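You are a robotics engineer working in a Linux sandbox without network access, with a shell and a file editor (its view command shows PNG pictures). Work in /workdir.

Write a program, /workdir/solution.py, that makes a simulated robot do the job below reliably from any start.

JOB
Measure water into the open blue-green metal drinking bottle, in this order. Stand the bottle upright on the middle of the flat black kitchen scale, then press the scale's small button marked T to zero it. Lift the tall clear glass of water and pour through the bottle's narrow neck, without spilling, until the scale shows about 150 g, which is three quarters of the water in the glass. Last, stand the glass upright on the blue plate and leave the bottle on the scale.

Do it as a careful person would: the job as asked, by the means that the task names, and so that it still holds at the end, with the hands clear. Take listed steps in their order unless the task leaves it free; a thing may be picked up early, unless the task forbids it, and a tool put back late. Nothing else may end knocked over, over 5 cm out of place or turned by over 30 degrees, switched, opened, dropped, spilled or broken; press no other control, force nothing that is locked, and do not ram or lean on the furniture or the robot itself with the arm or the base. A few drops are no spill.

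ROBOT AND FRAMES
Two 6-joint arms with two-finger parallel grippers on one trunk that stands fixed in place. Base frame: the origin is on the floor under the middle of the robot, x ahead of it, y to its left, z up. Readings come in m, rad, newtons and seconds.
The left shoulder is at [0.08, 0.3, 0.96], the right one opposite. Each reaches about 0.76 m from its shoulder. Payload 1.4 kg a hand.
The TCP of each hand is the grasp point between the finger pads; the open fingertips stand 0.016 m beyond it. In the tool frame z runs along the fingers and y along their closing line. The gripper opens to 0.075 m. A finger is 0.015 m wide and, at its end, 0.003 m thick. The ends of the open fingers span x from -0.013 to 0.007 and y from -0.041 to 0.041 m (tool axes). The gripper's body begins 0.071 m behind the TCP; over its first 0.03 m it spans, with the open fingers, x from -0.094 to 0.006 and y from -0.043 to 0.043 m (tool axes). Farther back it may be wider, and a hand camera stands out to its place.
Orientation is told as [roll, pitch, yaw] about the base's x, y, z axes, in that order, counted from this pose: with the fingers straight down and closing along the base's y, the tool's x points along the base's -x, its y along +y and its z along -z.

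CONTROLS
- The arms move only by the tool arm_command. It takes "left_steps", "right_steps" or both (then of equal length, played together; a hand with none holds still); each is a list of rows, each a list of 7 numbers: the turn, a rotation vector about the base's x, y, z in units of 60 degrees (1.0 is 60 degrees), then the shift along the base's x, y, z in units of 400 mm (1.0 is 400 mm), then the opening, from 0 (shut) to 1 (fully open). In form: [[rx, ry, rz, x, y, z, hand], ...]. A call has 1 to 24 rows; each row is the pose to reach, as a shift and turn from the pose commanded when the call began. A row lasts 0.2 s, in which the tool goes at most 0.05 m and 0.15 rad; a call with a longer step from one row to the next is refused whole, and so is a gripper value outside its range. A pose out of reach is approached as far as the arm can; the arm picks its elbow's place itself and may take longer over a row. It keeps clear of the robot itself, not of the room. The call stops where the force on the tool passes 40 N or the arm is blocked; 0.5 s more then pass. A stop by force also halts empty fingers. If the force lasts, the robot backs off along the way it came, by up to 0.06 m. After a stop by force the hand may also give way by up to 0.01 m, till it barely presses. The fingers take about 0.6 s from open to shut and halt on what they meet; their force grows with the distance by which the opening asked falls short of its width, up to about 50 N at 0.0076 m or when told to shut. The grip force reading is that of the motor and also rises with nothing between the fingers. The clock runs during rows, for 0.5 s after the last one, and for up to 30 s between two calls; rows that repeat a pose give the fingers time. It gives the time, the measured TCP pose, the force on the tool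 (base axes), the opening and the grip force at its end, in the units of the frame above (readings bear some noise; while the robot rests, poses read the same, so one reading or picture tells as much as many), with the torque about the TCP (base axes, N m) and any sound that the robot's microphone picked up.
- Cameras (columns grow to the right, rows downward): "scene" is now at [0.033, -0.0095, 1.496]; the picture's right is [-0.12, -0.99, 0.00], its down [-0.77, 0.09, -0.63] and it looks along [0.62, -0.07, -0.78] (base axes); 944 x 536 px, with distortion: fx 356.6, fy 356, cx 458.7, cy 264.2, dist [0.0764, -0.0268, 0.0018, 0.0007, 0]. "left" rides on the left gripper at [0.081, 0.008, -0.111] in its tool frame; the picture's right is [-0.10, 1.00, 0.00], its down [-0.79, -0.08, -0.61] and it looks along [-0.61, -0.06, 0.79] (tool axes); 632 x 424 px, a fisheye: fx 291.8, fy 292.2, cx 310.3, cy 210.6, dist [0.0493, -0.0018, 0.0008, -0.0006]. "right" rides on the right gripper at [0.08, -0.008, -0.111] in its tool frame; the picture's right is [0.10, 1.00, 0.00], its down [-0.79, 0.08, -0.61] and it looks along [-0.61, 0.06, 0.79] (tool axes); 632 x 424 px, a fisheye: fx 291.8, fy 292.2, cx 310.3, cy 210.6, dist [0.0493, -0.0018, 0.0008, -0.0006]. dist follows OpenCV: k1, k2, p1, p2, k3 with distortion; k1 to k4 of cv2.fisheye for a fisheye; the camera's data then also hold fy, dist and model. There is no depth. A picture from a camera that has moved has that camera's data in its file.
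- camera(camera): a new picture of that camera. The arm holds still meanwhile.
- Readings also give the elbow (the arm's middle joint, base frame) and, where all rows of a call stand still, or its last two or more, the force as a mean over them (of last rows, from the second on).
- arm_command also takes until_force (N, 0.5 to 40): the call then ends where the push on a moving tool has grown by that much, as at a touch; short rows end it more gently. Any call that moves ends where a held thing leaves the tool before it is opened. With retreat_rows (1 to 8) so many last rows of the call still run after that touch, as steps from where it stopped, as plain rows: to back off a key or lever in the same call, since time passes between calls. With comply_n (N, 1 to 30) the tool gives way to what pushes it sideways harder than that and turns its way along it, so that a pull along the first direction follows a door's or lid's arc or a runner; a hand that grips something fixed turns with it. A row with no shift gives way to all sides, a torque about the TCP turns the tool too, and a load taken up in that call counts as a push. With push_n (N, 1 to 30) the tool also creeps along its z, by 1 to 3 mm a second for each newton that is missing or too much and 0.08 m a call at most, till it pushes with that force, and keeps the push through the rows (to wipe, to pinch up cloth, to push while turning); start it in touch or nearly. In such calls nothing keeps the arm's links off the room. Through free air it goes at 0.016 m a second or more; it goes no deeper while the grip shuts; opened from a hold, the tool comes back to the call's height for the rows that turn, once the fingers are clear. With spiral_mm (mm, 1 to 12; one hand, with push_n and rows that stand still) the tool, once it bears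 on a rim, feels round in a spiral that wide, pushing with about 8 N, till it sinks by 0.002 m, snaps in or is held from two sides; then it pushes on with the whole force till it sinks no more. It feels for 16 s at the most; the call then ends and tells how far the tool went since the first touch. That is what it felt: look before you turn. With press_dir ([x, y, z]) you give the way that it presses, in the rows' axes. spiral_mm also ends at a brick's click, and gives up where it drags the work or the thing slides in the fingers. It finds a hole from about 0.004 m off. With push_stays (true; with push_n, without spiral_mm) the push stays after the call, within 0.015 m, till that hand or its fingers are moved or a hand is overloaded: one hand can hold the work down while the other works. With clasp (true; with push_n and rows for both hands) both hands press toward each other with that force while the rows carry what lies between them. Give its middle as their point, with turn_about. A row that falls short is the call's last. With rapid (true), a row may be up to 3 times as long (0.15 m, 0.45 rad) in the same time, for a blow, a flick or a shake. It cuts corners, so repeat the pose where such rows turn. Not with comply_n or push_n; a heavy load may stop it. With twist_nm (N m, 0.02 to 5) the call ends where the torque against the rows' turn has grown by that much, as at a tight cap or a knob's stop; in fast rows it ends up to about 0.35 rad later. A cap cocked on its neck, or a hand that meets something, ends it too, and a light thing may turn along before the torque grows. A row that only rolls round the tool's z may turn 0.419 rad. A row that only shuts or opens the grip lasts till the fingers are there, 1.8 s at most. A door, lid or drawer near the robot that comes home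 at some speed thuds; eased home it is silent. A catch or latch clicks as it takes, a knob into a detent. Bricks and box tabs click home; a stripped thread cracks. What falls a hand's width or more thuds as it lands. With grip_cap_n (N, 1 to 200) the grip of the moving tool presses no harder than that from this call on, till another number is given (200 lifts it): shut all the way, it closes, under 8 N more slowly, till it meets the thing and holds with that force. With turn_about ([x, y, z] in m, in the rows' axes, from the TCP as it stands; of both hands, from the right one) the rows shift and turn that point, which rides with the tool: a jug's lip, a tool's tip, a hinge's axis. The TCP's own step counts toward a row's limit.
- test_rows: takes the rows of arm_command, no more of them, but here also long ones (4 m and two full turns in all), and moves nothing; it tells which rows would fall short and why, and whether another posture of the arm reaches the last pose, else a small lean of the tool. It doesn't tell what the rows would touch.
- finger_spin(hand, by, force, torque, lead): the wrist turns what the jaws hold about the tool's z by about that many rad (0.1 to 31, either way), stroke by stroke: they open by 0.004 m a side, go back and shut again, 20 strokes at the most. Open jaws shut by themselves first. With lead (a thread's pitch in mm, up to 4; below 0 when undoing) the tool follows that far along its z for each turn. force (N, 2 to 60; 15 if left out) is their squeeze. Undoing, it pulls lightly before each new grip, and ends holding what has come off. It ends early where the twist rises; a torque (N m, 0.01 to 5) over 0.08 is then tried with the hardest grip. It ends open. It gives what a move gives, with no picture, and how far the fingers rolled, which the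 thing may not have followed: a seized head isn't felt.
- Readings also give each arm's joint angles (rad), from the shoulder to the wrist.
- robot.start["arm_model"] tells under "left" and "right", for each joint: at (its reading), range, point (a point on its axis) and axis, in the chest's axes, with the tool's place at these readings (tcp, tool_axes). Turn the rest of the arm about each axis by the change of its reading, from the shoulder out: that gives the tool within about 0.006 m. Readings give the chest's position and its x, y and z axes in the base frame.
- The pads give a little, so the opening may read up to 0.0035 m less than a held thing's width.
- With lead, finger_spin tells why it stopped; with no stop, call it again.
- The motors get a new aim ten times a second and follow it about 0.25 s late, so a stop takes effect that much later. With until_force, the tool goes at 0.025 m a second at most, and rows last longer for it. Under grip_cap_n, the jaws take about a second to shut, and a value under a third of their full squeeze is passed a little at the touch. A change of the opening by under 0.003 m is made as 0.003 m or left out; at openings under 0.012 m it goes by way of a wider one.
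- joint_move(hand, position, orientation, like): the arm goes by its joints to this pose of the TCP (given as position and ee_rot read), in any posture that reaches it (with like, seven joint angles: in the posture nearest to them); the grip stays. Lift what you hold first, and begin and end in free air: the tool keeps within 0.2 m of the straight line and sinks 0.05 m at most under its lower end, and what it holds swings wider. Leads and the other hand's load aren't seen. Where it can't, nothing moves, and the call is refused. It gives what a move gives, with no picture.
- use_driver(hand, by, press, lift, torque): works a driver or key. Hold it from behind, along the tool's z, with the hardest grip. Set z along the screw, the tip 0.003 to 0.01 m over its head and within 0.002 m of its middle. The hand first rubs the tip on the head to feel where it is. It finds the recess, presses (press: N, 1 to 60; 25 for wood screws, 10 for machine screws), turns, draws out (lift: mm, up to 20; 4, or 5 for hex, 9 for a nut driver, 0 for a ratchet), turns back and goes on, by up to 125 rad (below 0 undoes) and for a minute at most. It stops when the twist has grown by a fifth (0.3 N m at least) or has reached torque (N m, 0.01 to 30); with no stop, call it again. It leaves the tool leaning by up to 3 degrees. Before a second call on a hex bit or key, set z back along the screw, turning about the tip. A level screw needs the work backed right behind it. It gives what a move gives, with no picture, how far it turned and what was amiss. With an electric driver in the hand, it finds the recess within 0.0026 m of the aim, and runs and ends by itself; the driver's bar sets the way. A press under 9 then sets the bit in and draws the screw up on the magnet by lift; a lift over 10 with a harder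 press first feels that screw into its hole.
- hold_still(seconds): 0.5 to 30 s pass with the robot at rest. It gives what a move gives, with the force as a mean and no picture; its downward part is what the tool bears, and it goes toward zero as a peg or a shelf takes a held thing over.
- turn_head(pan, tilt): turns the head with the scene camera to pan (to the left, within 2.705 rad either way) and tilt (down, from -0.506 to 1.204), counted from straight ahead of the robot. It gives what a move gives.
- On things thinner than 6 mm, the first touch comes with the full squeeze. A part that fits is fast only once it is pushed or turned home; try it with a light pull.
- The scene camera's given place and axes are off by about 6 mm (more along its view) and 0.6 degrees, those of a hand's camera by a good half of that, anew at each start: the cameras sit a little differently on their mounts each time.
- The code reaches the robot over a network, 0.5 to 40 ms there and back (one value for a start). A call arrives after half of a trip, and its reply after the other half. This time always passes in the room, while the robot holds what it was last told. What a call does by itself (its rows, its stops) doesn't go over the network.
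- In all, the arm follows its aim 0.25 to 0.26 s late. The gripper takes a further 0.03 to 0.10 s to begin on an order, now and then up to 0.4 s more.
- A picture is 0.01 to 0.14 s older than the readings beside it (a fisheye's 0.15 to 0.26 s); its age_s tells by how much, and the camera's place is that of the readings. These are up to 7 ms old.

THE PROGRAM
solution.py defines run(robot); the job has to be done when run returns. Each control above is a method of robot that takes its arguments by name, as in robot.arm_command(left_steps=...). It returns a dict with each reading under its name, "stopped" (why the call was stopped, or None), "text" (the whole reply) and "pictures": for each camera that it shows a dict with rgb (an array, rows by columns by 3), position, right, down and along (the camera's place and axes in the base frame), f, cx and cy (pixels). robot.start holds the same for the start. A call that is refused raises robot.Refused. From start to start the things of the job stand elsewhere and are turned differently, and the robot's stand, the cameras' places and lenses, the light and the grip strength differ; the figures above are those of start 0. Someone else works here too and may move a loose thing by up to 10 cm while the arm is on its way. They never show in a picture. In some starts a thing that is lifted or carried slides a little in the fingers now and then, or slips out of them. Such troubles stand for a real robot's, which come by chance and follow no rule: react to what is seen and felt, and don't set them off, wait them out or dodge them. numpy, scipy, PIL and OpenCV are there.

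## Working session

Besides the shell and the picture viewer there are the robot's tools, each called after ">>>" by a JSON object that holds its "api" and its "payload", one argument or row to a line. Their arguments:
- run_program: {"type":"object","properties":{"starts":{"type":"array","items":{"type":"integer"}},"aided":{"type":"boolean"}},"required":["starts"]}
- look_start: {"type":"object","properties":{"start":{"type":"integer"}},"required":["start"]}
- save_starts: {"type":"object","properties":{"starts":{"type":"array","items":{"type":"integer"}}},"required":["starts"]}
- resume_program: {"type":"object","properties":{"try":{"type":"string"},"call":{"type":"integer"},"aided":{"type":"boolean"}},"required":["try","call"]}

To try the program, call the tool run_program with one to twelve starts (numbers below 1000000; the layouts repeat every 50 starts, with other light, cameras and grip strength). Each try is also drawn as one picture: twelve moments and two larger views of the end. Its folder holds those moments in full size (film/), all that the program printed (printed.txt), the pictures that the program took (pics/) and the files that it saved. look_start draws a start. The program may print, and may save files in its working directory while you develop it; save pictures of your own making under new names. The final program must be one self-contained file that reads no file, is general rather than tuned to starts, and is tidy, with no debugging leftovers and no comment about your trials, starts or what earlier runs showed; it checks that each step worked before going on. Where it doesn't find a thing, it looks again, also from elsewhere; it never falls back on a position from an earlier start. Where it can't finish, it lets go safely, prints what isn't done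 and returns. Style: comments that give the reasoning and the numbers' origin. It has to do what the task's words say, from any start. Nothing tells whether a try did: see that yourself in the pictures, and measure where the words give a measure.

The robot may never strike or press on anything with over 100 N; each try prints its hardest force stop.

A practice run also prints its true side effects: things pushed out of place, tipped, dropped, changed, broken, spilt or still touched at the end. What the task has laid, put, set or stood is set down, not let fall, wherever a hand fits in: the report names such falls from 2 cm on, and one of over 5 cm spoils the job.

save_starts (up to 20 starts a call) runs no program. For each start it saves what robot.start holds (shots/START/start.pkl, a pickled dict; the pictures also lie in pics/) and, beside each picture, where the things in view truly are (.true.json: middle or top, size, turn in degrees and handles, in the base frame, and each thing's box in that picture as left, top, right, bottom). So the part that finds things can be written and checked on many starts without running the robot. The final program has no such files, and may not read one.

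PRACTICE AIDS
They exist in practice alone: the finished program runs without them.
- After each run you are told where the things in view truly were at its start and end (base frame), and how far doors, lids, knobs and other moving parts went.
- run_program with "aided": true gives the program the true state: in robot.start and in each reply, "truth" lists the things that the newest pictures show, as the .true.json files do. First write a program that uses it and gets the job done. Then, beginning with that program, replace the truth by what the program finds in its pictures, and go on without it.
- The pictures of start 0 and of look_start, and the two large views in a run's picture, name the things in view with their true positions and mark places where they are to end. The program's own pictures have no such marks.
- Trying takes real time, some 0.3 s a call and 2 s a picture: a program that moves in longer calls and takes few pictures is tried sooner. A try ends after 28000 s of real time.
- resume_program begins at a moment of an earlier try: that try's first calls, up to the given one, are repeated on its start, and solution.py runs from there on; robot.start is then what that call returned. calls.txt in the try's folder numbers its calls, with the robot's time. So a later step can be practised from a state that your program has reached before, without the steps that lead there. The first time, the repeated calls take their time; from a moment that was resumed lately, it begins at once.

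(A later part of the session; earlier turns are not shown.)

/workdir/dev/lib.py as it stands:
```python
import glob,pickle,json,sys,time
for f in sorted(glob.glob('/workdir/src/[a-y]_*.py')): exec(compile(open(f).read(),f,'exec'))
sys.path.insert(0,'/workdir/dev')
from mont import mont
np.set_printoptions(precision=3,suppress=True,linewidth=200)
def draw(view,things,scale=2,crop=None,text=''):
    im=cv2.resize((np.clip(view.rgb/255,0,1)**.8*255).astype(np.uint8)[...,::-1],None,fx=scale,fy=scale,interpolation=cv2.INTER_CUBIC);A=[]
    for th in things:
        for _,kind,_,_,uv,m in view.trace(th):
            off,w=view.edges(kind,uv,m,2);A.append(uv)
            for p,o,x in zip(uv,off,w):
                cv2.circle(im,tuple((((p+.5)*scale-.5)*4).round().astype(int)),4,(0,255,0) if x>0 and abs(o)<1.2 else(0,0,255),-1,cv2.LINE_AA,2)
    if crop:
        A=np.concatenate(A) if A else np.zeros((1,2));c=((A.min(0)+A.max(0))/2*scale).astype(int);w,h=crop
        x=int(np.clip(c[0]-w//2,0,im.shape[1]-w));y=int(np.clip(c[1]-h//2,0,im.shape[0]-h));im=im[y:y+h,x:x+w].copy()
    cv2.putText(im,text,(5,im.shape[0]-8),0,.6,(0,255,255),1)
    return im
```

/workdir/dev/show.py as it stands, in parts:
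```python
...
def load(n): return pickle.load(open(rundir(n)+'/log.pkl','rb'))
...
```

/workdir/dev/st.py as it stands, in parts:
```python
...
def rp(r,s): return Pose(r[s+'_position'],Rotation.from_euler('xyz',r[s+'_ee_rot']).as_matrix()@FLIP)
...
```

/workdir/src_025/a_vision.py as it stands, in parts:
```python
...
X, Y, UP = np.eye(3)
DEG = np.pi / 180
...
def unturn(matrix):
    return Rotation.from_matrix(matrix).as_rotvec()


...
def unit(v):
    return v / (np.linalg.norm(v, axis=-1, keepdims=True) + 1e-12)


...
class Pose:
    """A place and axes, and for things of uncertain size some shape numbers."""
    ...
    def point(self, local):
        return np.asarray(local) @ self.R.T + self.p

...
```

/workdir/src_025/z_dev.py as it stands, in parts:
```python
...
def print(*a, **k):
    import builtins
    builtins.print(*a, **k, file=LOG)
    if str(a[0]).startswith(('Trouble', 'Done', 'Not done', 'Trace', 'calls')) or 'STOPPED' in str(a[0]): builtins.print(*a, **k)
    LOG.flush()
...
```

```bash
cd /workdir; cat > dev/reach.py <<'EOF'
import sys;sys.path.insert(0,'/workdir/dev')
from show import *
from st import rp
np.set_printoptions(precision=1,suppress=True,linewidth=200)
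R=[]
for d in sorted(glob.glob('runs/02[3-9]_start*')):
    L=pickle.load(open(d+'/log.pkl','rb'));C=L['calls']
    for n in L['notes']:
        if n['tag']=='sight' and n['cam']=='right' and n['things'][0][0]=='Bottle' and (Pose(*n['carrier'])*Pose(*n['hold'])).tilt>.95:
            r=[c[2] for c in C[:n['call']] if 'right_position' in c[2]][-1];T={t['name']:t for t in C[n['call']][2]['truth']};P=rp(r,'right');H=Pose(*n['hold'])
            off=np.r_[n['things'][0][1][:2]-T['drinking bottle']['centre'][:2],0];V=Pose(*n['carrier'])
            e=V.p-off-P.p;u=unit(P.p-[.06,-.3,.96]);eg=np.array(T['tall glass']['centre'])-(P*H).point(.075*UP)
            print(d[5:].ljust(12),'tcp err',e*1000,'along',round(e@u*1000,1),'glass along',round(eg@u*1000,1),'rot',unturn(V.R@P.R.T)/DEG,'elbow',round(180-r['right_joint angles'][3]/DEG),'q',np.array(r['right_joint angles'])/DEG,'mz',round(n['mount'][0][2]*1000))
            R.append(e@u*1000);break
print(np.mean(R),np.std(R))
EOF
python3 dev/reach.py; python3 - <<'EOF'
import pickle,numpy as np
np.set_printoptions(precision=4,suppress=True,linewidth=200)
m=pickle.load(open('/workdir/shots/30/start.pkl','rb'))['arm_model']['right']
for k,v in m.items(): print(k,np.array(v))
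EOF
```

```text
023_start0   tcp err [  9.    0.2 -19. ] along 2.1 glass along 4.8 rot [ 0.8  2.9 -0.1] elbow 142 q [ 30.6  52.1   0.   38.4  -7.6 102.6 -58.8] mz -112
023_start32  tcp err [ 20.1  -2.6 -33.1] along 6.8 glass along 9.2 rot [-5.8  4.5  2.1] elbow 134 q [ 23.1  40.4   0.   46.   10.8  92.5 -53.8] mz -107
023_start4   tcp err [  7.7  -5.8 -26. ] along -3.9 glass along -3.7 rot [1.7 5.1 0.4] elbow 115 q [ 17.2  20.6   0.   64.7  26.   82.4 -64.3] mz -111
023_start8   tcp err [-3.5 -3.2 -5.4] along -6.1 glass along -6.0 rot [ 0.6  0.7 -1.5] elbow 120 q [ 26.3  25.5   0.   60.   30.2  78.5 -63.2] mz -113
024_start1   tcp err [-5.6  1.1  9.1] along -2.1 glass along 1.5 rot [-2.1 -4.7  1. ] elbow 135 q [ 19.6  35.    0.   45.   38.9  78.7 -58. ] mz -111
024_start10  tcp err [-8.   2.9 12.5] along -3.1 glass along 6.1 rot [ 0.2 -4.6  1.5] elbow 126 q [ 15.2  29.8   0.   53.6  36.9  78.8 -61.6] mz -112
024_start11  tcp err [  2.7  -4.9 -12.2] along -3.5 glass along -1.1 rot [-0.5  2.2 -0.4] elbow 106 q [ 22.4  15.5   0.   73.9  24.2  78.5 -63. ] mz -113
024_start2   tcp err [-3.8 -6.1 -6.2] along -7.3 glass along -5.4 rot [ 3.5  1.7 -0.5] elbow 132 q [ 21.2  32.7   0.   48.3  34.5  82.4 -64.6] mz -109
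024_start3   tcp err [-8.9  1.5 10.5] along -4.7 glass along 0.1 rot [ 2.3 -3.4  0.8] elbow 136 q [ 20.2  36.1   0.   44.   39.8  79.9 -62.9] mz -120
024_start5   tcp err [  2.1  -1.9 -12. ] along -2.8 glass along 0.1 rot [ 0.1  2.  -2.1] elbow 133 q [ 30.2  37.3   0.   47.1  21.1  84.4 -60.8] mz -111
024_start7   tcp err [ 1.9  1.3 -9.5] along -0.6 glass along 3.4 rot [ 0.5  1.3 -2.1] elbow 149 q [ 29.5  55.8   0.   31.2  -1.7 101.3 -57. ] mz -112
024_start9   tcp err [  4.4  -1.9 -16.6] along -2.3 glass along -1.4 rot [-0.2  2.9 -0.4] elbow 125 q [ 21.1  28.1   0.   54.8  29.8  78.8 -63.3] mz -113
025_start17  tcp err [-4.   0.3 -1.6] along -3.8 glass along -1.7 rot [ 1.7 -0.1  0.1] elbow 117 q [ 25.8  23.3   0.   63.2  30.3  79.6 -63.5] mz -102
025_start20  tcp err [-1.8  2.  -4.6] along -2.1 glass along -3.4 rot [-2.4 -0.  -1.4] elbow 141 q [ 28.9  53.3   0.   39.2 -10.1 100.4 -54.2] mz -112
025_start21  tcp err [-1.4  2.3 -7.5] along -2.5 glass along -2.4 rot [1.5 0.2 0.1] elbow 148 q [ 29.6  55.5   0.   32.   -1.5 103.1 -57.2] mz -109
025_start25  tcp err [ 14.4   0.9 -32.6] along 2.4 glass along -0.4 rot [-0.4  5.6 -0.4] elbow 139 q [ 29.8  48.5   0.   40.5  -3.8 101.  -58.6] mz -107
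025_start28  tcp err [-10.2   3.5  15.3] along -3.1 glass along -1.5 rot [ 1.5 -4.3 -0.6] elbow 123 q [ 24.6  28.1   0.   57.   35.2  76.3 -62.9] mz -112
025_start33  tcp err [  9.   -6.8 -27.9] along -5.2 glass along -7.0 rot [-0.5  5.9  1.5] elbow 113 q [ 29.3  19.5   0.   67.4  24.4  85.8 -62.3] mz -106
025_start6   tcp err [-3.4 -0.3  1.2] along -2.8 glass along -2.1 rot [ 0.7 -0.7 -1.6] elbow 111 q [ 21.3  18.7   0.   69.5  29.4  79.6 -62.8] mz -107
025_start7   tcp err [ 2.6  3.3 -6.7] along 1.7 glass along -1.4 rot [-0.5  2.  -2.8] elbow 136 q [ 28.4  50.1   0.   44.4  -9.8  99.9 -56.7] mz -112
026_start12  tcp err [-1.9  1.1 -5.5] along -3.1 glass along -2.5 rot [-0.3  0.  -1.8] elbow 129 q [ 19.2  30.9   0.   50.7  34.9  79.1 -62.7] mz -107
026_start13  tcp err [-10.2  -0.9   5.7] along -7.8 glass along -5.7 rot [ 3.9 -1.3 -1. ] elbow 130 q [ 26.5  35.6   0.   50.2  25.2  88.7 -61.4] mz -114
026_start14  tcp err [  5.1  -2.6 -19. ] along -2.7 glass along -4.4 rot [-2.   2.9 -0.2] elbow 134 q [ 25.3  33.7   0.   46.4  33.   80.9 -61.1] mz -115
026_start15  tcp err [-6.9 -1.1  0.8] along -6.4 glass along -5.3 rot [ 2.8 -0.8  0.2] elbow 122 q [ 15.5  26.6   0.   57.6  33.9  81.3 -64.4] mz -116
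026_start16  tcp err [  0.   -1.7 -10.8] along -3.9 glass along -4.5 rot [-0.2  1.5 -2.1] elbow 128 q [ 20.   29.5   0.   52.1  34.4  79.9 -63.5] mz -114
026_start18  tcp err [-2.4 -2.7 -8.5] along -5.7 glass along -5.3 rot [ 1.2  1.8 -2.6] elbow 130 q [ 19.8  31.    0.   50.4  33.7  79.2 -64.6] mz -104
026_start19  tcp err [-4.7 -0.7 -1.4] along -4.9 glass along -4.3 rot [ 1.8  0.1 -1.1] elbow 112 q [ 21.9  19.8   0.   67.6  29.9  80.7 -63.7] mz -117
026_start22  tcp err [  1.8  -4.1 -15.8] along -4.6 glass along -8.0 rot [ 3.8  3.6 -0.8] elbow 121 q [ 17.   25.2   0.   58.7  31.2  83.8 -66.6] mz -115
026_start23  tcp err [  0.2  -2.4 -13. ] along -4.8 glass along -6.8 rot [ 0.6  2.4 -0.5] elbow 125 q [ 20.   28.3   0.   54.6  31.5  80.6 -63.4] mz -115
026_start26  tcp err [-2.9  6.   0. ] along -0.2 glass along -2.3 rot [-4.9 -2.1  1.1] elbow 144 q [ 26.3  56.5   0.   36.2 -13.   89.7 -49.8] mz -106
026_start30  tcp err [-15.5  -4.7   6.1] along -13.9 glass along -13.8 rot [ 1.2 -2.2  2.7] elbow 152 q [ 29.1  59.6   0.   28.1  -2.5 103.3 -56.6] mz -117
026_start37  tcp err [-8.8 -2.8  0.7] along -8.7 glass along -8.2 rot [ 4.4 -0.5 -0.1] elbow 150 q [ 29.6  58.5   0.   30.3  -4.1 106.5 -60.9] mz -117
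-3.412579467297398 3.6374679656351505
at [-0.003   0.4662  0.      1.6289  1.0556  1.5725 -0.0054]
range [[-2.5831  3.0194]
 [-1.5359  2.0595]
 [ 0.      0.    ]
 [ 0.0349  3.0543]
 [-1.5359  1.5359]
 [ 0.0349  3.1067]
 [-2.0595  2.0595]]
point [[ 0.06   -0.3    -0.0409]
 [ 0.08   -0.3     0.    ]
 [ 0.08   -0.3     0.    ]
 [ 0.1986 -0.3004  0.2358]
 [ 0.4408 -0.3011  0.1652]
 [ 0.4796 -0.3012  0.0908]
 [ 0.4398 -0.3012  0.0559]]
axis [[ 0.      0.      1.    ]
 [ 0.003   1.      0.    ]
 [ 0.      0.      0.    ]
 [ 0.003   1.      0.    ]
 [ 0.003   1.      0.    ]
 [-1.      0.003   0.009 ]
 [-0.009  -0.0018 -1.    ]]
slides [False False False False False False False]
tcp [ 0.3946 -0.3015 -0.0747]
tool_axes [[-1.     -0.0024  0.009 ]
 [-0.0024  1.     -0.0018]
 [-0.009  -0.0018 -1.    ]]
```

```bash
cd /workdir && ls && wc -l src/*.py && cat src/d_arm.py
```

```text
build.py
dev
pics
runs
shots
solution.py
src
src_011
src_014
src_020
src_025
start0
tab.py
tab2.py
  262 src/a_vision.py
  246 src/b_things.py
   50 src/c_display.py
  253 src/d_arm.py
  386 src/f_job.py
   69 src/z_dev.py
 1266 total
# ---------------------------------------------------------------- the arms

# Balls (x, y, z, radius in the tool frame) round the camera, its bracket, the gripper and the wrist.
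HAND = np.array([(0.088, 0, -0.117, 0.024), (0.04, 0, -0.12, 0.025), (-0.044, 0, -0.115, 0.045),
                 (-0.044, 0, -0.18, 0.04), (-0.08, 0.03, -0.085, 0.018), (-0.08, -0.03, -0.085, 0.018),
                 (-0.01, 0.035, -0.08, 0.018), (-0.01, -0.035, -0.08, 0.018)])
FLIP = np.diag([-1, 1, -1])  # the tool's axes at a roll, pitch and yaw of zero
FREE, CAREFUL = 0.2, 0.08  # top speeds in m/s; turns go at three times as many rad/s
# Measured for each joint, the third being a dummy: N m for each rad that it gives, rad that it
# trails, and rad by which its reading is typically off.
STIFFNESS = np.array([80, 62, 80, 62, 9.3, 10, 10])
FRICTION = np.array([0.004, 0.007, 0, 0.007, 0.008, 0.005, 0.005])
MISREADING = np.array([0.01, 0.015, 0, 0.02, 0.03, 0.03, 0.03])
STRETCH = 0.511  # from shoulder to wrist with the elbow still 16 degrees bent; straighter, it jerks


def crowding(tool, things):
    """A cost that rises as the hand comes within 2 cm of the worktop or of the things."""
    balls = tool.point(HAND[:, :3])
    gaps = [balls[:, 2] - COUNTER]
    for thing in things:
        offset = balls - thing.p
        gaps.append(np.hypot(np.maximum(np.hypot(*offset[:, :2].T) - thing.radius, 0),
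                             np.maximum(offset[:, 2] - thing.height, 0)))
    return float((np.maximum(1 - (np.array(gaps) - HAND[:, 3]).min(1) / 0.02, 0) ** 2).sum())


class Arm:
    """One arm, its camera, and what it holds."""

    def __init__(self, robot, side):
        self.robot, self.side, self.sign = robot, side, 1 if side == 'left' else -1
        self.readings = robot.start
        self.shoulder = np.array([0.06, 0.3 * self.sign, 0.96])  # where the first joint's axis is level with the second
        self.jaws = 1.0
        self.parked = False
        self.error = np.zeros(10)  # the share of each cause of misreading
        self.mount = None  # the camera's pose in the tool frame
        self.load, self.hold, self.width = None, None, 0  # the held thing, its pose in the tool frame, the opening
        self.aim = None  # the commanded pose, while it is known
        self.borne = 0  # the weight that it allows for
        self.trail = np.zeros(7)  # rad by which friction keeps each joint behind it

    def reading(self, name):
        return np.array(self.readings[f'{self.side}_{name}'])

    def read_pose(self):
        return Pose(self.reading('position'), Rotation.from_euler('xyz', self.reading('ee_rot')).as_matrix() @ FLIP)

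    def jacobian(self, swing=0):
        """The tool's shift and turn for each rad of each joint, once the joints have turned on by swing."""
        model = self.robot.start['arm_model'][self.side]
        link, joints, angles = Pose(), [], self.reading('joint angles') + swing - model['at']
        for point, axis, angle in zip(np.array(model['point']), np.array(model['axis']), angles):
            joints.append((link.point(point), link.R @ axis))
            link = link * Pose(point - turn(angle * axis) @ point, turn(angle * axis))
        return np.array([np.r_[np.cross(axis, link.point(model['tcp']) - point), axis] for point, axis in joints]).T

    def causes(self):
        """What each misread joint does to the tool, and the head camera's 6 mm of error in placing things."""
        return np.c_[self.jacobian() * MISREADING, np.eye(6, 3) * 0.006]

    def pose(self):
        return self.read_pose().nudged(self.causes() @ self.error)

    def learn(self, true):
        self.error = np.linalg.pinv(self.causes()) @ true.beyond(self.read_pose())

    def toward(self, point):
        return bearing(point - self.shoulder)

    def posture(self, tool):
        """For a pose as the motors read it: the wrist's way out, its span from the shoulder, and its bend.

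        Lengths are those of the arm model: shoulder, elbow and first wrist joint bend in one upright
        plane, and that plane holds the wrist's centre.
        """
        upper, fore, link = 0.264, 0.252, 0.074
        wrist = tool.point([-0.044, 0, -0.167]) - self.shoulder
        ahead = heading(bearing(wrist))
        slope = np.arctan2(tool.R[2, 2], tool.R[:, 2] @ ahead)
        x, z = wrist @ ahead - 0.02 - link * np.cos(slope), wrist[2] - link * np.sin(slope)
        span = np.hypot(x, z)
        elbow = np.arccos(np.clip((span ** 2 + fore ** 2 - upper ** 2) / (2 * span * fore), -1, 1))
        return wrist * [1, 1, 0], span, np.arctan2(z, x) - elbow - slope

    def strain(self, tool):
        """A cost that rises as the arm nears its limits and soars where a pose is out of reach."""
        out, span, bend = self.posture(tool.nudged(-self.causes() @ self.error))
        aside = np.arcsin(abs(np.cross(unit(out), tool.R[:, 2])[2]))  # far aside, the hand meets its own shoulder
        nearness = [(span - 0.49) / 0.02, (0.13 - span) / 0.04, (0.11 - size(out)) / 0.05, (aside / DEG - 35) / 20,
                    (bend / DEG - 85) / 17, (-57 - bend / DEG) / 17]  # each is 1 at a limit
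        return float((np.maximum(nearness, 0) ** 2).sum())

    def plan(self, move):
        """The pose to command for a move. It leads the tool, as the joints give under a load and trail by friction.

        A full glass pulls the stretched arm some 5 cm under its command.
        """
        pose, weight = self.read_pose(), self.load.weight if self.load else 0
        sag = self.borne * self.jacobian()[2] / STIFFNESS
        midway = self.jacobian(sag / 2)
        self.aim = self.aim or pose.nudged(midway @ (sag + np.clip(self.trail, -FRICTION, FRICTION)))
        trail = np.linalg.pinv(midway, 0.003) @ self.aim.beyond(pose) - sag
        swing = np.clip(np.linalg.pinv(self.jacobian(), 0.003) @ move, -0.5, 0.5)
        sag = weight * self.jacobian(swing)[2] / STIFFNESS
        # A joint that is to turn first has its slack taken up; the shoulder's grows with the load.
        slack = FRICTION + 0.15 * np.abs(sag) * np.eye(7)[1] - np.sign(swing) * trail
        self.trail, self.borne = trail + np.tanh(swing / 0.004) * np.maximum(slack, 0), weight
        goal = pose.nudged(move).nudged(self.jacobian(swing + sag / 2) @ (sag + self.trail))
        out, span, _ = self.posture(goal)
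        return goal.shifted(-max(span - STRETCH, 0) * unit(out))

    def glide(self, goal, speed, rest):
        """Go to the commanded pose in rows that ease in and out."""
        drive = goal.beyond(self.aim)
        seconds = np.pi / 2 * max(size(drive[:3]), size(drive[3:]) / 3) / speed
        count = int(np.clip(np.ceil(seconds / 0.2), 1, 24 - rest))
        shares = list((1 - np.cos(np.pi * np.arange(1, count + 1) / count)) / 2) + [1] * rest
        row = np.r_[drive[3:] / (60 * DEG), drive[:3] / 0.4]
        self.arrive(goal, self.robot.arm_command(**{self.side + '_steps': [(share * row).tolist() + [self.jaws]
                                                                            for share in shares]}))

    def hop(self, goal):
        """Go to the commanded pose by the joints. That is brisk, so short hops keep the water calm."""
        start, drive = self.aim, goal.beyond(self.aim)
        count = int(max(size(drive[:3]) / 0.02, size(drive[3:]) / (4 * DEG))) + 1
        for k in range(1, count + 1):
            aim = start.nudged(drive * k / count)
            self.arrive(aim, self.robot.joint_move(
                hand=self.side, position=aim.p.tolist(), like=self.reading('joint angles').tolist(),
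                orientation=Rotation.from_matrix(aim.R @ FLIP).as_euler('xyz').tolist()))

    def arrive(self, aim, readings):
        """Take in a move's readings, and see that it went through and that the load is still there."""
        self.readings, self.parked = readings, False
        reset = readings['stopped'] or 'out of reach' in readings['text']  # the robot chose its own aim
        self.aim = aim if self.load and not reset else None
        if self.load and self.reading('opening') < self.width - 0.004:
            name, self.load, self.aim, self.borne = self.load.name, None, None, 0
            raise Trouble(f'the {name} slipped out of the fingers')
        if self.load:
            self.load.become(self.pose() * self.hold)
        if readings['stopped']:
            raise Trouble(readings['stopped'])

    def step(self, shift=np.zeros(3), spin=np.zeros(3), speed=CAREFUL, rest=1):
        """Move the tool by this much."""
        before, first = self.read_pose(), len(CALLS)  #DBG
        goal = self.plan(np.r_[shift, spin])
        STEPS.append((first, self.side, self.load.weight if self.load else 0, np.r_[shift, spin], (before.p, before.R), (goal.p, goal.R), self.jacobian() @ (self.borne * self.jacobian()[2] / STIFFNESS)))  #DBG
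        if self.load and self.load.weight > 2:  # under such a load arm_command takes the sag for a block
            with contextlib.suppress(self.robot.Refused):
                return self.hop(goal)
            print(' REFUSED', len(CALLS))  #DBG
        self.glide(goal, speed, rest)

    def check_grip(self):
        """Follow the load where it has slid in the fingers."""
        view = self.look()
        self.hold = self.hold * self.load.slip(view)
        self.load.become(self.pose() * self.hold)
        note('grip', view, [self.load], [], self, True)  #DBG

    def miss(self, target):
        """The shift and turn that bring the load to the target, or the tool if there is no load."""
        pose, target = self.pose(), target * self.hold.inverse() if self.load else target
        return target.p - pose.p, unturn(target.R @ pose.R.T)

    def go(self, target, within=0.01, speed=CAREFUL, stride=0.08):
        """Go to the target in strides, asking again for what is still missing. Tells whether that got there."""
        tries = 0
        while tries < 6:
            shift, spin = self.miss(target)
            if size(shift) < within and size(spin) < max(5 * within, 0.8 * DEG):
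                return True
            share = min(1, stride / max(size(shift), size(spin) / 3))
            tries += 1 if share == 1 else 0.3
            self.step(share * shift, share * spin, speed)
            if self.load:
                self.check_grip()
        print(' short', self.miss(target)[0] * 1000, self.miss(target)[1] / DEG)  #DBG
        return False

    def travel(self, target, within=0.015):
        return self.go(target, within, FREE, 0.3)

    def sink(self, target, patience):
        """Go down over the target till something clicks or bears the hand.

        The force reading is mostly friction, so touch is told by the tool no longer following. Friction
        can also hold it for a step or two, so a halt well above the target has to last twice as long.
        """
        pace, halted = 0.004, 0
        self.dbg = []  #DBG
        for _ in range(30):
            (shift, spin), before = self.miss(target), self.pose().p[2]
            steer = not halted and shift[2] < -pace  # what may be in touch is not to be dragged
            self.step(steer * shift * [1, 1, 0] - pace * UP, steer * spin)
            halted = halted + 1 if before - self.pose().p[2] < pace / 3 else 0
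            gap = -self.miss(target)[0][2]
            self.dbg.append(round(gap * 1000))  #DBG
            if self.readings.get('heard') == 'click' or halted >= patience * (1 if gap < 2 * pace else 2):
                print(' sank', self.dbg, self.readings.get('heard', ''))  #DBG
                return
        raise Trouble('the hand met nothing on its way down')

    def grip(self, jaws):
        self.jaws = jaws
        self.step(rest=3)

    def park(self):
        """Beside the shoulder, short of the worktop and out of the head camera's view."""
        self.travel(Pose(self.shoulder * [1, 1, 0] + [0.19, 0.1 * self.sign, COUNTER + 0.17],
                         attitude(0.45 * self.sign, 25 * DEG)), 0.03)
        self.parked = True

    def back_off(self):
        """Draw the fingers straight back, clear of what stands between them, as far as the arm allows."""
        pose = self.pose()
        ways = [pose.shifted(back * (0.2 * UP - heading(bearing(pose.R[:, 2])))) for back in (0.12, 0.09, 0.06)]
        self.go(next((way for way in ways if self.strain(way) < 1), ways[-1]), 0.012, stride=0.06)

    def calibrate(self):
        """The camera sits a few millimetres off its stated place; the fingers in its picture tell how."""
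        picture = self.robot.camera(camera=self.side)['pictures'][self.side]
        stated = self.read_pose().inverse() * camera_pose(picture)
        fingers, trials = Fingers(self.reading('opening')), []
        for offset in grid(0.003, 0.003, 0.003):
            for depth in (-0.005, 0, 0.005):
                view = View(picture, Pose(offset + depth * UP), stated) if not trials else copy.copy(trials[0][1])
                view.become(Pose(offset + depth * UP))
                trials.append((fit([(view, fingers)], {view: [0.004] * 3 + [0.005] * 3}, (6, 4, 3, 2))[0], view))
        share, view = max(trials, key=lambda trial: trial[0])
        self.mount = view.lens if share > 0.6 else stated
        print(self.side, 'mount', round(share, 2), view.p * 1000, unturn(view.R) / DEG)  #DBG
        return share > 0.6

    def look(self):
        """A picture from the hand at rest."""
        time.sleep(0.25)  # a picture is up to that much older than the readings
        return View(self.robot.camera(camera=self.side)['pictures'][self.side], self.pose(), self.mount)

    def look_past(self):
        """The same with the gripper and its load masked out."""
        view = self.look()
        for finger in Fingers(self.reading('opening')).hulls():
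            view.hide(view.point(finger))
        view.hide(view.point([(x, y, z) for x, z in ((0.008, -0.045), (-0.03, -0.1)) for y in (-0.06, 0, 0.06)]))
        if self.load:
            view.hide(self.load.point(np.concatenate([circle(self.load.radius + 0.002, share * self.load.height, 16)[0]
                                                      for share in (0.1, 0.4, 0.7, 1)])))
        return view
```

```bash
cd /workdir && sed -n 1,420p src/f_job.py
```

```text
# ---------------------------------------------------------------- the job

GRAMS = 150
HEAD_POSES = ((0, 0.8), (0.35, 0.9), (-0.35, 0.9), (0, 0.6), (0, 1.05))
WORKTOP = np.array([0.6, 0, COUNTER]), (0.32, 0.55)  # middle and half sizes of what the arms can reach
PITCH = 8 * DEG  # nearly level for reach, yet steep enough to keep the hand's camera off the worktop
CLEARANCE = 0.03  # under what is carried: more than the arm's error and sag, and little to fall
FLOW = 9.3 / DEG  # grams that leave the glass for each rad of tilt, between 65 and 85 degrees


class Job:
    def __init__(self, robot):
        self.robot = robot
        self.left, self.right = Arm(robot, 'left'), Arm(robot, 'right')
        self.things = [kind(np.full(3, np.nan)) for kind in (Scale, Plate, Bottle, Glass)]
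        self.scale, self.plate, self.bottle, self.glass = self.things
        self.bases = {self.bottle: self.scale, self.glass: self.plate}
        self.head_mount = None
        self.home = None  # where the load was taken from
        self.zeroed, self.grams = False, 0
        self.extra_height = 0  # of the lip over the mouth

    # ------------------------------------------------------------ seeing

    def scene(self):
        return View(self.robot.camera(camera='scene')['pictures']['scene'], None, self.head_mount or Pose())

    def survey(self):
        """Find all four things afresh, if need be with the head turned other ways."""
        missing = list(self.things)
        for pan, tilt in HEAD_POSES:
            self.robot.turn_head(pan=pan, tilt=tilt)
            view, seen = self.scene(), []
            for thing in list(missing):
                base = self.bases.get(thing)
                on_base = base and base not in missing and thing.locate(view, base.point(base.seat), (0.07, 0.07))
                if on_base or thing.locate(view, *WORKTOP):
                    missing.remove(thing)
                    seen.append(thing)
            if seen and not self.head_mount:  # the things' known sizes correct the camera's stated height and tilt
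                stated = view.lens
                slack = {thing: [0.05, 0.05] + thing.slack[2:] for thing in seen}
                fit([(view, thing) for thing in seen], {view: [0.006] * 3 + [0.01] * 3, **slack}, (4, 3, 2, 2))
                self.head_mount = stated.inverse() * view.lens
            note('survey', view, seen, [t.dbg for t in self.things])  #DBG
            if not missing:
                break
        if (pan, tilt) != HEAD_POSES[0]:
            self.robot.turn_head(pan=HEAD_POSES[0][0], tilt=HEAD_POSES[0][1])
        for thing in missing:
            thing.p = np.full(3, np.nan)
        if missing:
            raise Trouble(f'the {missing[0].name} is not to be seen standing')

    def follow(self, thing):
        """See with the head whether a thing is still 'there', was 'moved' (it is then followed) or is 'hidden'."""
        view = self.scene()
        share, twin = thing.search(view, thing.p, (0.13, 0.13))
        note('follow', view, [twin], thing.dbg)  #DBG
        if size(twin.p - thing.p) < 0.012 and share > 0.3:  # a hand may cover half of it
            return 'there'
        if share < thing.least:
            return 'hidden'
        thing.become(twin)
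        return 'moved'

    def expect(self, thing):
        if self.follow(thing) == 'moved':
            raise Trouble(f'the {thing.name} was moved')

    def sight(self, arm, thing, others, span):
        """Learn from the hand's camera where the hand is beside a thing; the others steady the fit.

        span is how many pixels the picture may be off, and so also how far the last estimate is trusted.
        """
        view, others = arm.look_past(), copy.deepcopy(others)
        view.aim([thing], span)
        slack = {view: [min(0.012, 0.0004 * span)] * 3 + [min(0.03, 0.001 * span)] * 3,
                 **{other: 0.3 * np.array(other.slack) for other in others}}
        shares = fit([(view, each) for each in [thing] + others], slack, (12, 10, 7, 5, 3, 2, 2)[2 * (span < 20):])
        if shares[0] < thing.least:  #DBG
            note('LOST', view, [thing] + others, shares, arm)  #DBG
        if shares[0] < thing.least:
            raise Trouble(f'the {arm.side} hand does not see the {thing.name} where it should be')
        arm.learn(view)
        note('sight', view, [thing] + others, shares, arm)  #DBG

    def weigh(self):
        """The grams on the display, as the left hand sees them."""
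        for _ in range(3):
            view = self.left.look()
            grams = read_display(view, self.scale)
            note('weigh', view, [self.scale], [-1 if grams is None else grams], self.right if self.right.load else None, True)  #DBG
            if grams is not None:
                return grams
        raise Trouble('the display cannot be read')

    # ------------------------------------------------------------ taking and setting down

    def pick(self, arm, thing):
        """Take a standing thing from the side and lift it clear."""
        def stand_off(yaw, back):
            return Pose(thing.p + (thing.grip_height + 0.2 * back) * UP - back * heading(yaw), attitude(yaw, PITCH))

        def cost(yaw):
            poses = [stand_off(yaw, back) for back in (0, 0.05, 0.09)]
            return abs(yaw - straight) + sum(arm.strain(pose) + crowding(pose, others) for pose in poses)

        others = [other for other in self.things if other is not thing]
        straight = arm.toward(thing.p)
        yaw = min(straight + np.arange(-75, 76, 15) * DEG, key=cost)
        print('pick', thing.name, 'yaw off', round((yaw - straight) / DEG), 'cost', round(cost(yaw), 2))  #DBG
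        # The first halt is far enough off to spare a thing that was meanwhile moved toward the hand.
        arm.jaws = 1.0
        first = next((back for back in (0.16, 0.125) if arm.strain(stand_off(yaw, back)) < 1), 0.09)
        arm.travel(stand_off(yaw, first))
        self.expect(thing)
        landmarks = [self.bottle] if thing is self.glass else []
        self.sight(arm, thing, landmarks, 60)
        for back, span in ((0.115, 24), (0.075, 16), (0.04, 12)):
            arm.go(stand_off(yaw, min(back, first)), 0.003)
            if back > 0.1:
                self.expect(thing)
            self.sight(arm, thing, landmarks, span)
        for back in (0.03, 0):
            arm.go(stand_off(yaw, back), 0.002)
            if size(arm.miss(stand_off(yaw, back))[0]) > 0.01:
                raise Trouble(f'the {arm.side} hand does not get at the {thing.name}')
        arm.grip(0.0)
        if abs(arm.reading('opening') - 2 * thing.radius) > 0.005:
            raise Trouble(f'the fingers missed the {thing.name}')
        # The pads centre it between them.
        self.home = Pose(thing.p, turn(yaw * UP))
        hold = arm.pose().inverse() * self.home
        axis = unit(hold.R[:, 2] * [1, 0, 1])
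        arm.hold = Pose(hold.p * [1, 0, 1], np.array([np.cross(Y, axis), Y, axis]).T)
        arm.load, arm.width = thing, arm.reading('opening')
        arm.step()  # takes up the weight
        arm.go(self.home.shifted(CLEARANCE * UP), 0.008)

    def let_go(self, arm, place):
        """Lower the load till it stands at the place, hand its weight over, and only then open."""
        arm.sink(place, 2)
        arm.load = None
        arm.step()
        arm.grip(1.0)

    def place(self, thing):
        """Where a thing is to stand: on its base's middle, or just short of it where an arm's reach ends."""
        base = self.bases[thing]
        seat = base.point(base.seat)
        # Both hands have to get at the bottle, and reaching high takes some 5 cm of their range.
        arms, reach, most = ([self.left, self.right], 0.69, 0.018) if thing is self.bottle else ([self.right], 0.73, 0.032)
        way = max(((seat - arm.shoulder) * [1, 1, 0] for arm in arms), key=size)
        return seat - np.clip(size(way) - reach, 0, most) * unit(way)

    def stand(self, arm):
        """Stand the load on its base."""
        thing, base = arm.load, self.bases[arm.load]
        self.follow(base)
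        for _ in range(3):
            yaw = arm.toward(self.place(thing))
            place = Pose(self.place(thing), turn(yaw * UP))
            over = place.shifted(CLEARANCE * UP - 0.01 * heading(yaw))  # the arm reaches less far up there
            if thing.p[2] < over.p[2] - 0.008:  # rise before crossing the base's edge
                arm.go(Pose(thing.p * [1, 1, 0] + over.p[2] * UP, turn(bearing(thing.R[:, 0]) * UP)), 0.008)
            arm.go(over, 0.006)
            if self.follow(base) == 'there':
                arm.go(place.shifted(0.015 * UP), 0.005)
                if size(arm.miss(place)[0][:2]) > 0.015:
                    raise Trouble(f'the {base.name} is out of reach')
                return self.let_go(arm, place)
        raise Trouble(f'the {base.name} is not to be seen under the hand')

    def clear(self):
        """Put back what a hand still holds and take both hands out of the way."""
        for arm in (self.right, self.left):
            if arm.load:
                with contextlib.suppress(Trouble):
                    arm.go(self.home.shifted(CLEARANCE * UP), 0.006)
                    self.let_go(arm, self.home)
            if arm.load:  # the way back is barred: stand it where it is
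                with contextlib.suppress(Trouble):
                    self.let_go(arm, Pose(arm.load.p * [1, 1, 0] + COUNTER * UP, self.home.R))
            if not arm.parked and not arm.load:
                with contextlib.suppress(Trouble):
                    if arm.jaws < 1:
                        arm.grip(1.0)
                    arm.back_off()
                    arm.park()

    # ------------------------------------------------------------ the scale

    def press_button(self):
        """Press T with a left fingertip."""
        arm, button = self.left, self.scale.point(self.scale.button)

        def over(choice, height, behind=0):
            yaw, down, roll = choice
            R, tip = attitude(straight + yaw, down, roll), [0.002, -0.0125 * np.sign(roll), 0.016]
            return Pose(button + height * UP - behind * heading(straight + yaw) - R @ tip, R)

        def cost(choice):
            yaw, down, roll = choice
            return (abs(yaw) + abs(down - 55 * DEG) + 0.4 * abs(roll) + 2 * arm.strain(over(choice, 0.05))
                    + 2 * crowding(over(choice, 0), [self.bottle, self.glass]))

        straight = arm.toward(button)
        best = min(itertools.product(np.array([-20, 0, 20]) * DEG, np.arange(25, 66, 5) * DEG,
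                                     np.arange(-90, 91, 45) * DEG), key=cost)
        print('press', np.array(best) / DEG, round(cost(best), 2))  #DBG
        # Rolled, shut fingers could pinch the button's edge in their seam: then the lower one presses alone.
        arm.jaws = 0.32 if best[2] else 0.0
        arm.travel(over(best, 0.07, 0.07))
        self.expect(self.scale)
        for height, behind, span in ((0.055, 0.02, 60), (0.035, 0, 24)):  # lower down, the glossy deck mirrors the wall
            arm.go(over(best, height, behind), 0.003)
            self.sight(arm, self.scale, [self.bottle], span)
        arm.go(over(best, 0.018), 0.003)
        arm.sink(over(best, 0), 5)
        arm.go(over(best, 0.04, 0.01))
        arm.travel(over(best, 0.09, 0.08), 0.02)

    def watch(self):
        """Hold the left camera where it reads the display, with the fingers well under the pouring hand."""
        arm = self.left
        line = arm.toward(self.bottle.p)
        lens = self.bottle.p * [1, 1, 0] + (COUNTER + 0.19) * UP - 0.265 * heading(line + 8 * DEG)
        # Rolled on its side, the camera's wide angle runs upright and it looks 37 degrees left of the fingers.
        R = attitude(line - 30 * DEG, 18 * DEG, -90 * DEG)
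        target = Pose(lens - R @ arm.mount.p, R)
        print('watch', round(arm.strain(target), 2))  #DBG
        arm.jaws = 0.0
        arm.travel(target, 0.01)
        self.sight(arm, self.bottle, [self.scale], 60)

    def zero(self):
        self.press_button()
        self.watch()
        if self.weigh() > 1:
            raise Trouble('the scale did not go to zero')
        self.zeroed = True

    # ------------------------------------------------------------ pouring

    def slid(self):
        """How far the glass hangs lower in the fingers than it was taken."""
        return self.right.hold.inverse().p[2] - self.glass.grip_height

    def pour_pose(self, yaw, spin, tilt):
        """The glass's pose at a tilt to the left. Its lip comes over the mouth by 56 degrees, before water runs.

        The hand is swung round the glass's axis by spin: one way lifts the lower finger's root off the
        bottle, the other gains reach. The lip's height keeps that finger about 8 mm off the neck. The lip
        stops short of the mouth's middle by about what the stream is thrown forward.
        """
        R = turn(yaw * UP) @ turn(-tilt * X) @ turn(spin * UP)
        far, late = ramp(tilt, 56 * DEG, 25 * DEG), ramp(tilt, 57 * DEG, 82 * DEG)
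        early_height, late_height = (np.interp(spin / DEG, (-15, 0, 25), row) for row in ((0.043, 0.029, 0.023),
                                                                                          (0.027, 0.019, 0.016)))
        height = (1 - late) * early_height + late * late_height + 0.5 * max(self.slid(), 0) + self.extra_height
        lip = (self.bottle.point((self.bottle.height + height) * UP) - 0.08 * far * heading(yaw)
               - (0.3 * height + 0.001 * late + 0.085 * far) * heading(yaw + 90 * DEG))
        return Pose(lip - R @ (self.glass.radius * heading(90 * DEG - spin) + self.glass.height * UP), R)

    def pour(self):
        """Bring the glass to the bottle, pour, and set it upright again beside the bottle."""
        arm = self.right

        def cost(choice):
            tools = [self.pour_pose(straight + choice[0], choice[1], tilt * DEG) * arm.hold.inverse() for tilt in (57, 82)]
            return abs(choice[0]) + 2 * (25 * DEG - choice[1]) + sum(map(arm.strain, tools))

        def approach(tilt, within, span):
            arm.go(pose(tilt * DEG), within)
            if self.slid() > 0.015:  # the rim would be too near the fingers to keep them off the bottle
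                raise Trouble('the glass slid in the fingers')
            self.sight(arm, self.bottle, [self.scale], span)

        self.expect(self.bottle)
        straight = arm.toward(self.bottle.p)
        swing, spin = choice = min(itertools.product(np.arange(-10, 21, 5) * DEG, np.arange(-15, 26, 5) * DEG), key=cost)
        print('pour', np.array(choice) / DEG, round(cost(choice), 2))  #DBG
        pose = functools.partial(self.pour_pose, straight + swing, spin)
        arm.go(Pose(pose(0).p * [1, 1, 0] + (COUNTER + CLEARANCE) * UP, pose(0).R))
        full, before = self.glass.shape[0], self.grams
        # Water runs once its level surface reaches the lip.
        onset = np.arctan((self.glass.height - full) / self.glass.bore) if not before else 64 * DEG + before / FLOW
        try:
            for tilt, span in ((0, 60), (25, 24), (45, 16)):
                approach(tilt, 0.006, span)
            for _ in range(4):
                approach(57, 0.003, 12)
                if size(arm.miss(pose(57 * DEG))[0]) < 0.004:
                    break
            else:
                raise Trouble('the lip does not come to rest over the mouth')
            self.tip(pose, onset)
        finally:
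            for tilt in (55, 30, 0):
                if arm.load and self.glass.tilt > tilt * DEG:
                    arm.go(pose(tilt * DEG), 0.012, stride=0.15)
        self.account(self.weigh())  # with the glass away, nothing but the water weighs
        self.extra_height += 0.004  # if that is too little, the glass may have weighed on the bottle

    def account(self, grams):
        """Book a reading: what the bottle has gained, the glass has lost."""
        self.glass.shape[0] -= (grams - self.grams) * 1e-6 / (np.pi * self.glass.bore ** 2)
        self.grams = grams

    def tip(self, pose, onset):
        """Tilt on in small steps till the display shows the amount."""
        arm, tilt, before = self.right, 57 * DEG, self.grams
        while self.grams < GRAMS - 3:
            if tilt < onset - 3 * DEG:
                tilt += 3 * DEG
            else:
                tilt += min(2 * DEG, 0.9 * (GRAMS - self.grams) / FLOW)
            if tilt > 90 * DEG or (tilt - onset) * FLOW > self.grams - before + 80:
                raise Trouble('the scale does not show the water that should have run')
            arm.step(*arm.miss(pose(tilt)))
            print(f' tilt {tilt / DEG:.1f}/{self.glass.tilt / DEG:.1f} miss{arm.miss(pose(tilt))[0] * 1000}', end=' ')  #DBG
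            arm.check_grip()
            self.account(self.weigh())
            # Stream and display lag by some 30 g, so the last third is poured step by step with a wait.
            if self.grams > GRAMS - 60 and tilt > onset - 3 * DEG:
                for _ in range(6):
                    time.sleep(0.3)
                    last = self.grams
                    self.account(self.weigh())
                    if self.grams - last < 3:
                        break

    # ------------------------------------------------------------ the steps in their order

    def prepare(self):
        """Take both hands up and back, where they neither hide nor threaten anything."""
        for arm in (self.left, self.right):
            if not arm.mount:
                pose = arm.pose()
                arm.travel(Pose([0.25, pose.p[1], COUNTER + 0.12], pose.R), 0.04)
                arm.park()
                arm.calibrate()

    def placed(self, thing):
        return size(thing.p - self.place(thing)) < (0.015 if thing is self.bottle else 0.025)

    def undone(self):
        steps = (('stand the bottle on the scale', self.placed(self.bottle)),
                 ('zero the scale', self.zeroed),
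                 (f'pour {GRAMS} g', self.grams >= GRAMS - 5),
                 ('stand the glass on the blue plate', self.placed(self.glass)))
        return [step for step, done in steps if not done]

    def work(self):
        """Do the next steps, up to where a hand has set something down."""
        if not self.placed(self.bottle):
            self.pick(self.left, self.bottle)
            return self.stand(self.left)
        if not self.zeroed:
            self.zero()
        elif self.grams < GRAMS - 5:
            self.watch()
            self.grams = self.weigh()
        self.pick(self.right, self.glass)
        for _ in range(3):
            if self.grams < GRAMS - 5:
                self.pour()
        self.stand(self.right)


def run(robot):
    job = Job(robot)
    for _ in range(12):
        try:
            job.prepare()
            job.survey()
            if not job.undone():
                return print(f'Done: the scale shows {job.grams} g.')
            job.work()
        except (Trouble, robot.Refused) as trouble:
            print(f'Trouble: {trouble}.')
            TROUBLES.append(1)  #DBG
        job.clear()
        if len(TROUBLES) >= MAX_TROUBLES: break  #DBG
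    print('Not done:', ', '.join(job.undone()))
```

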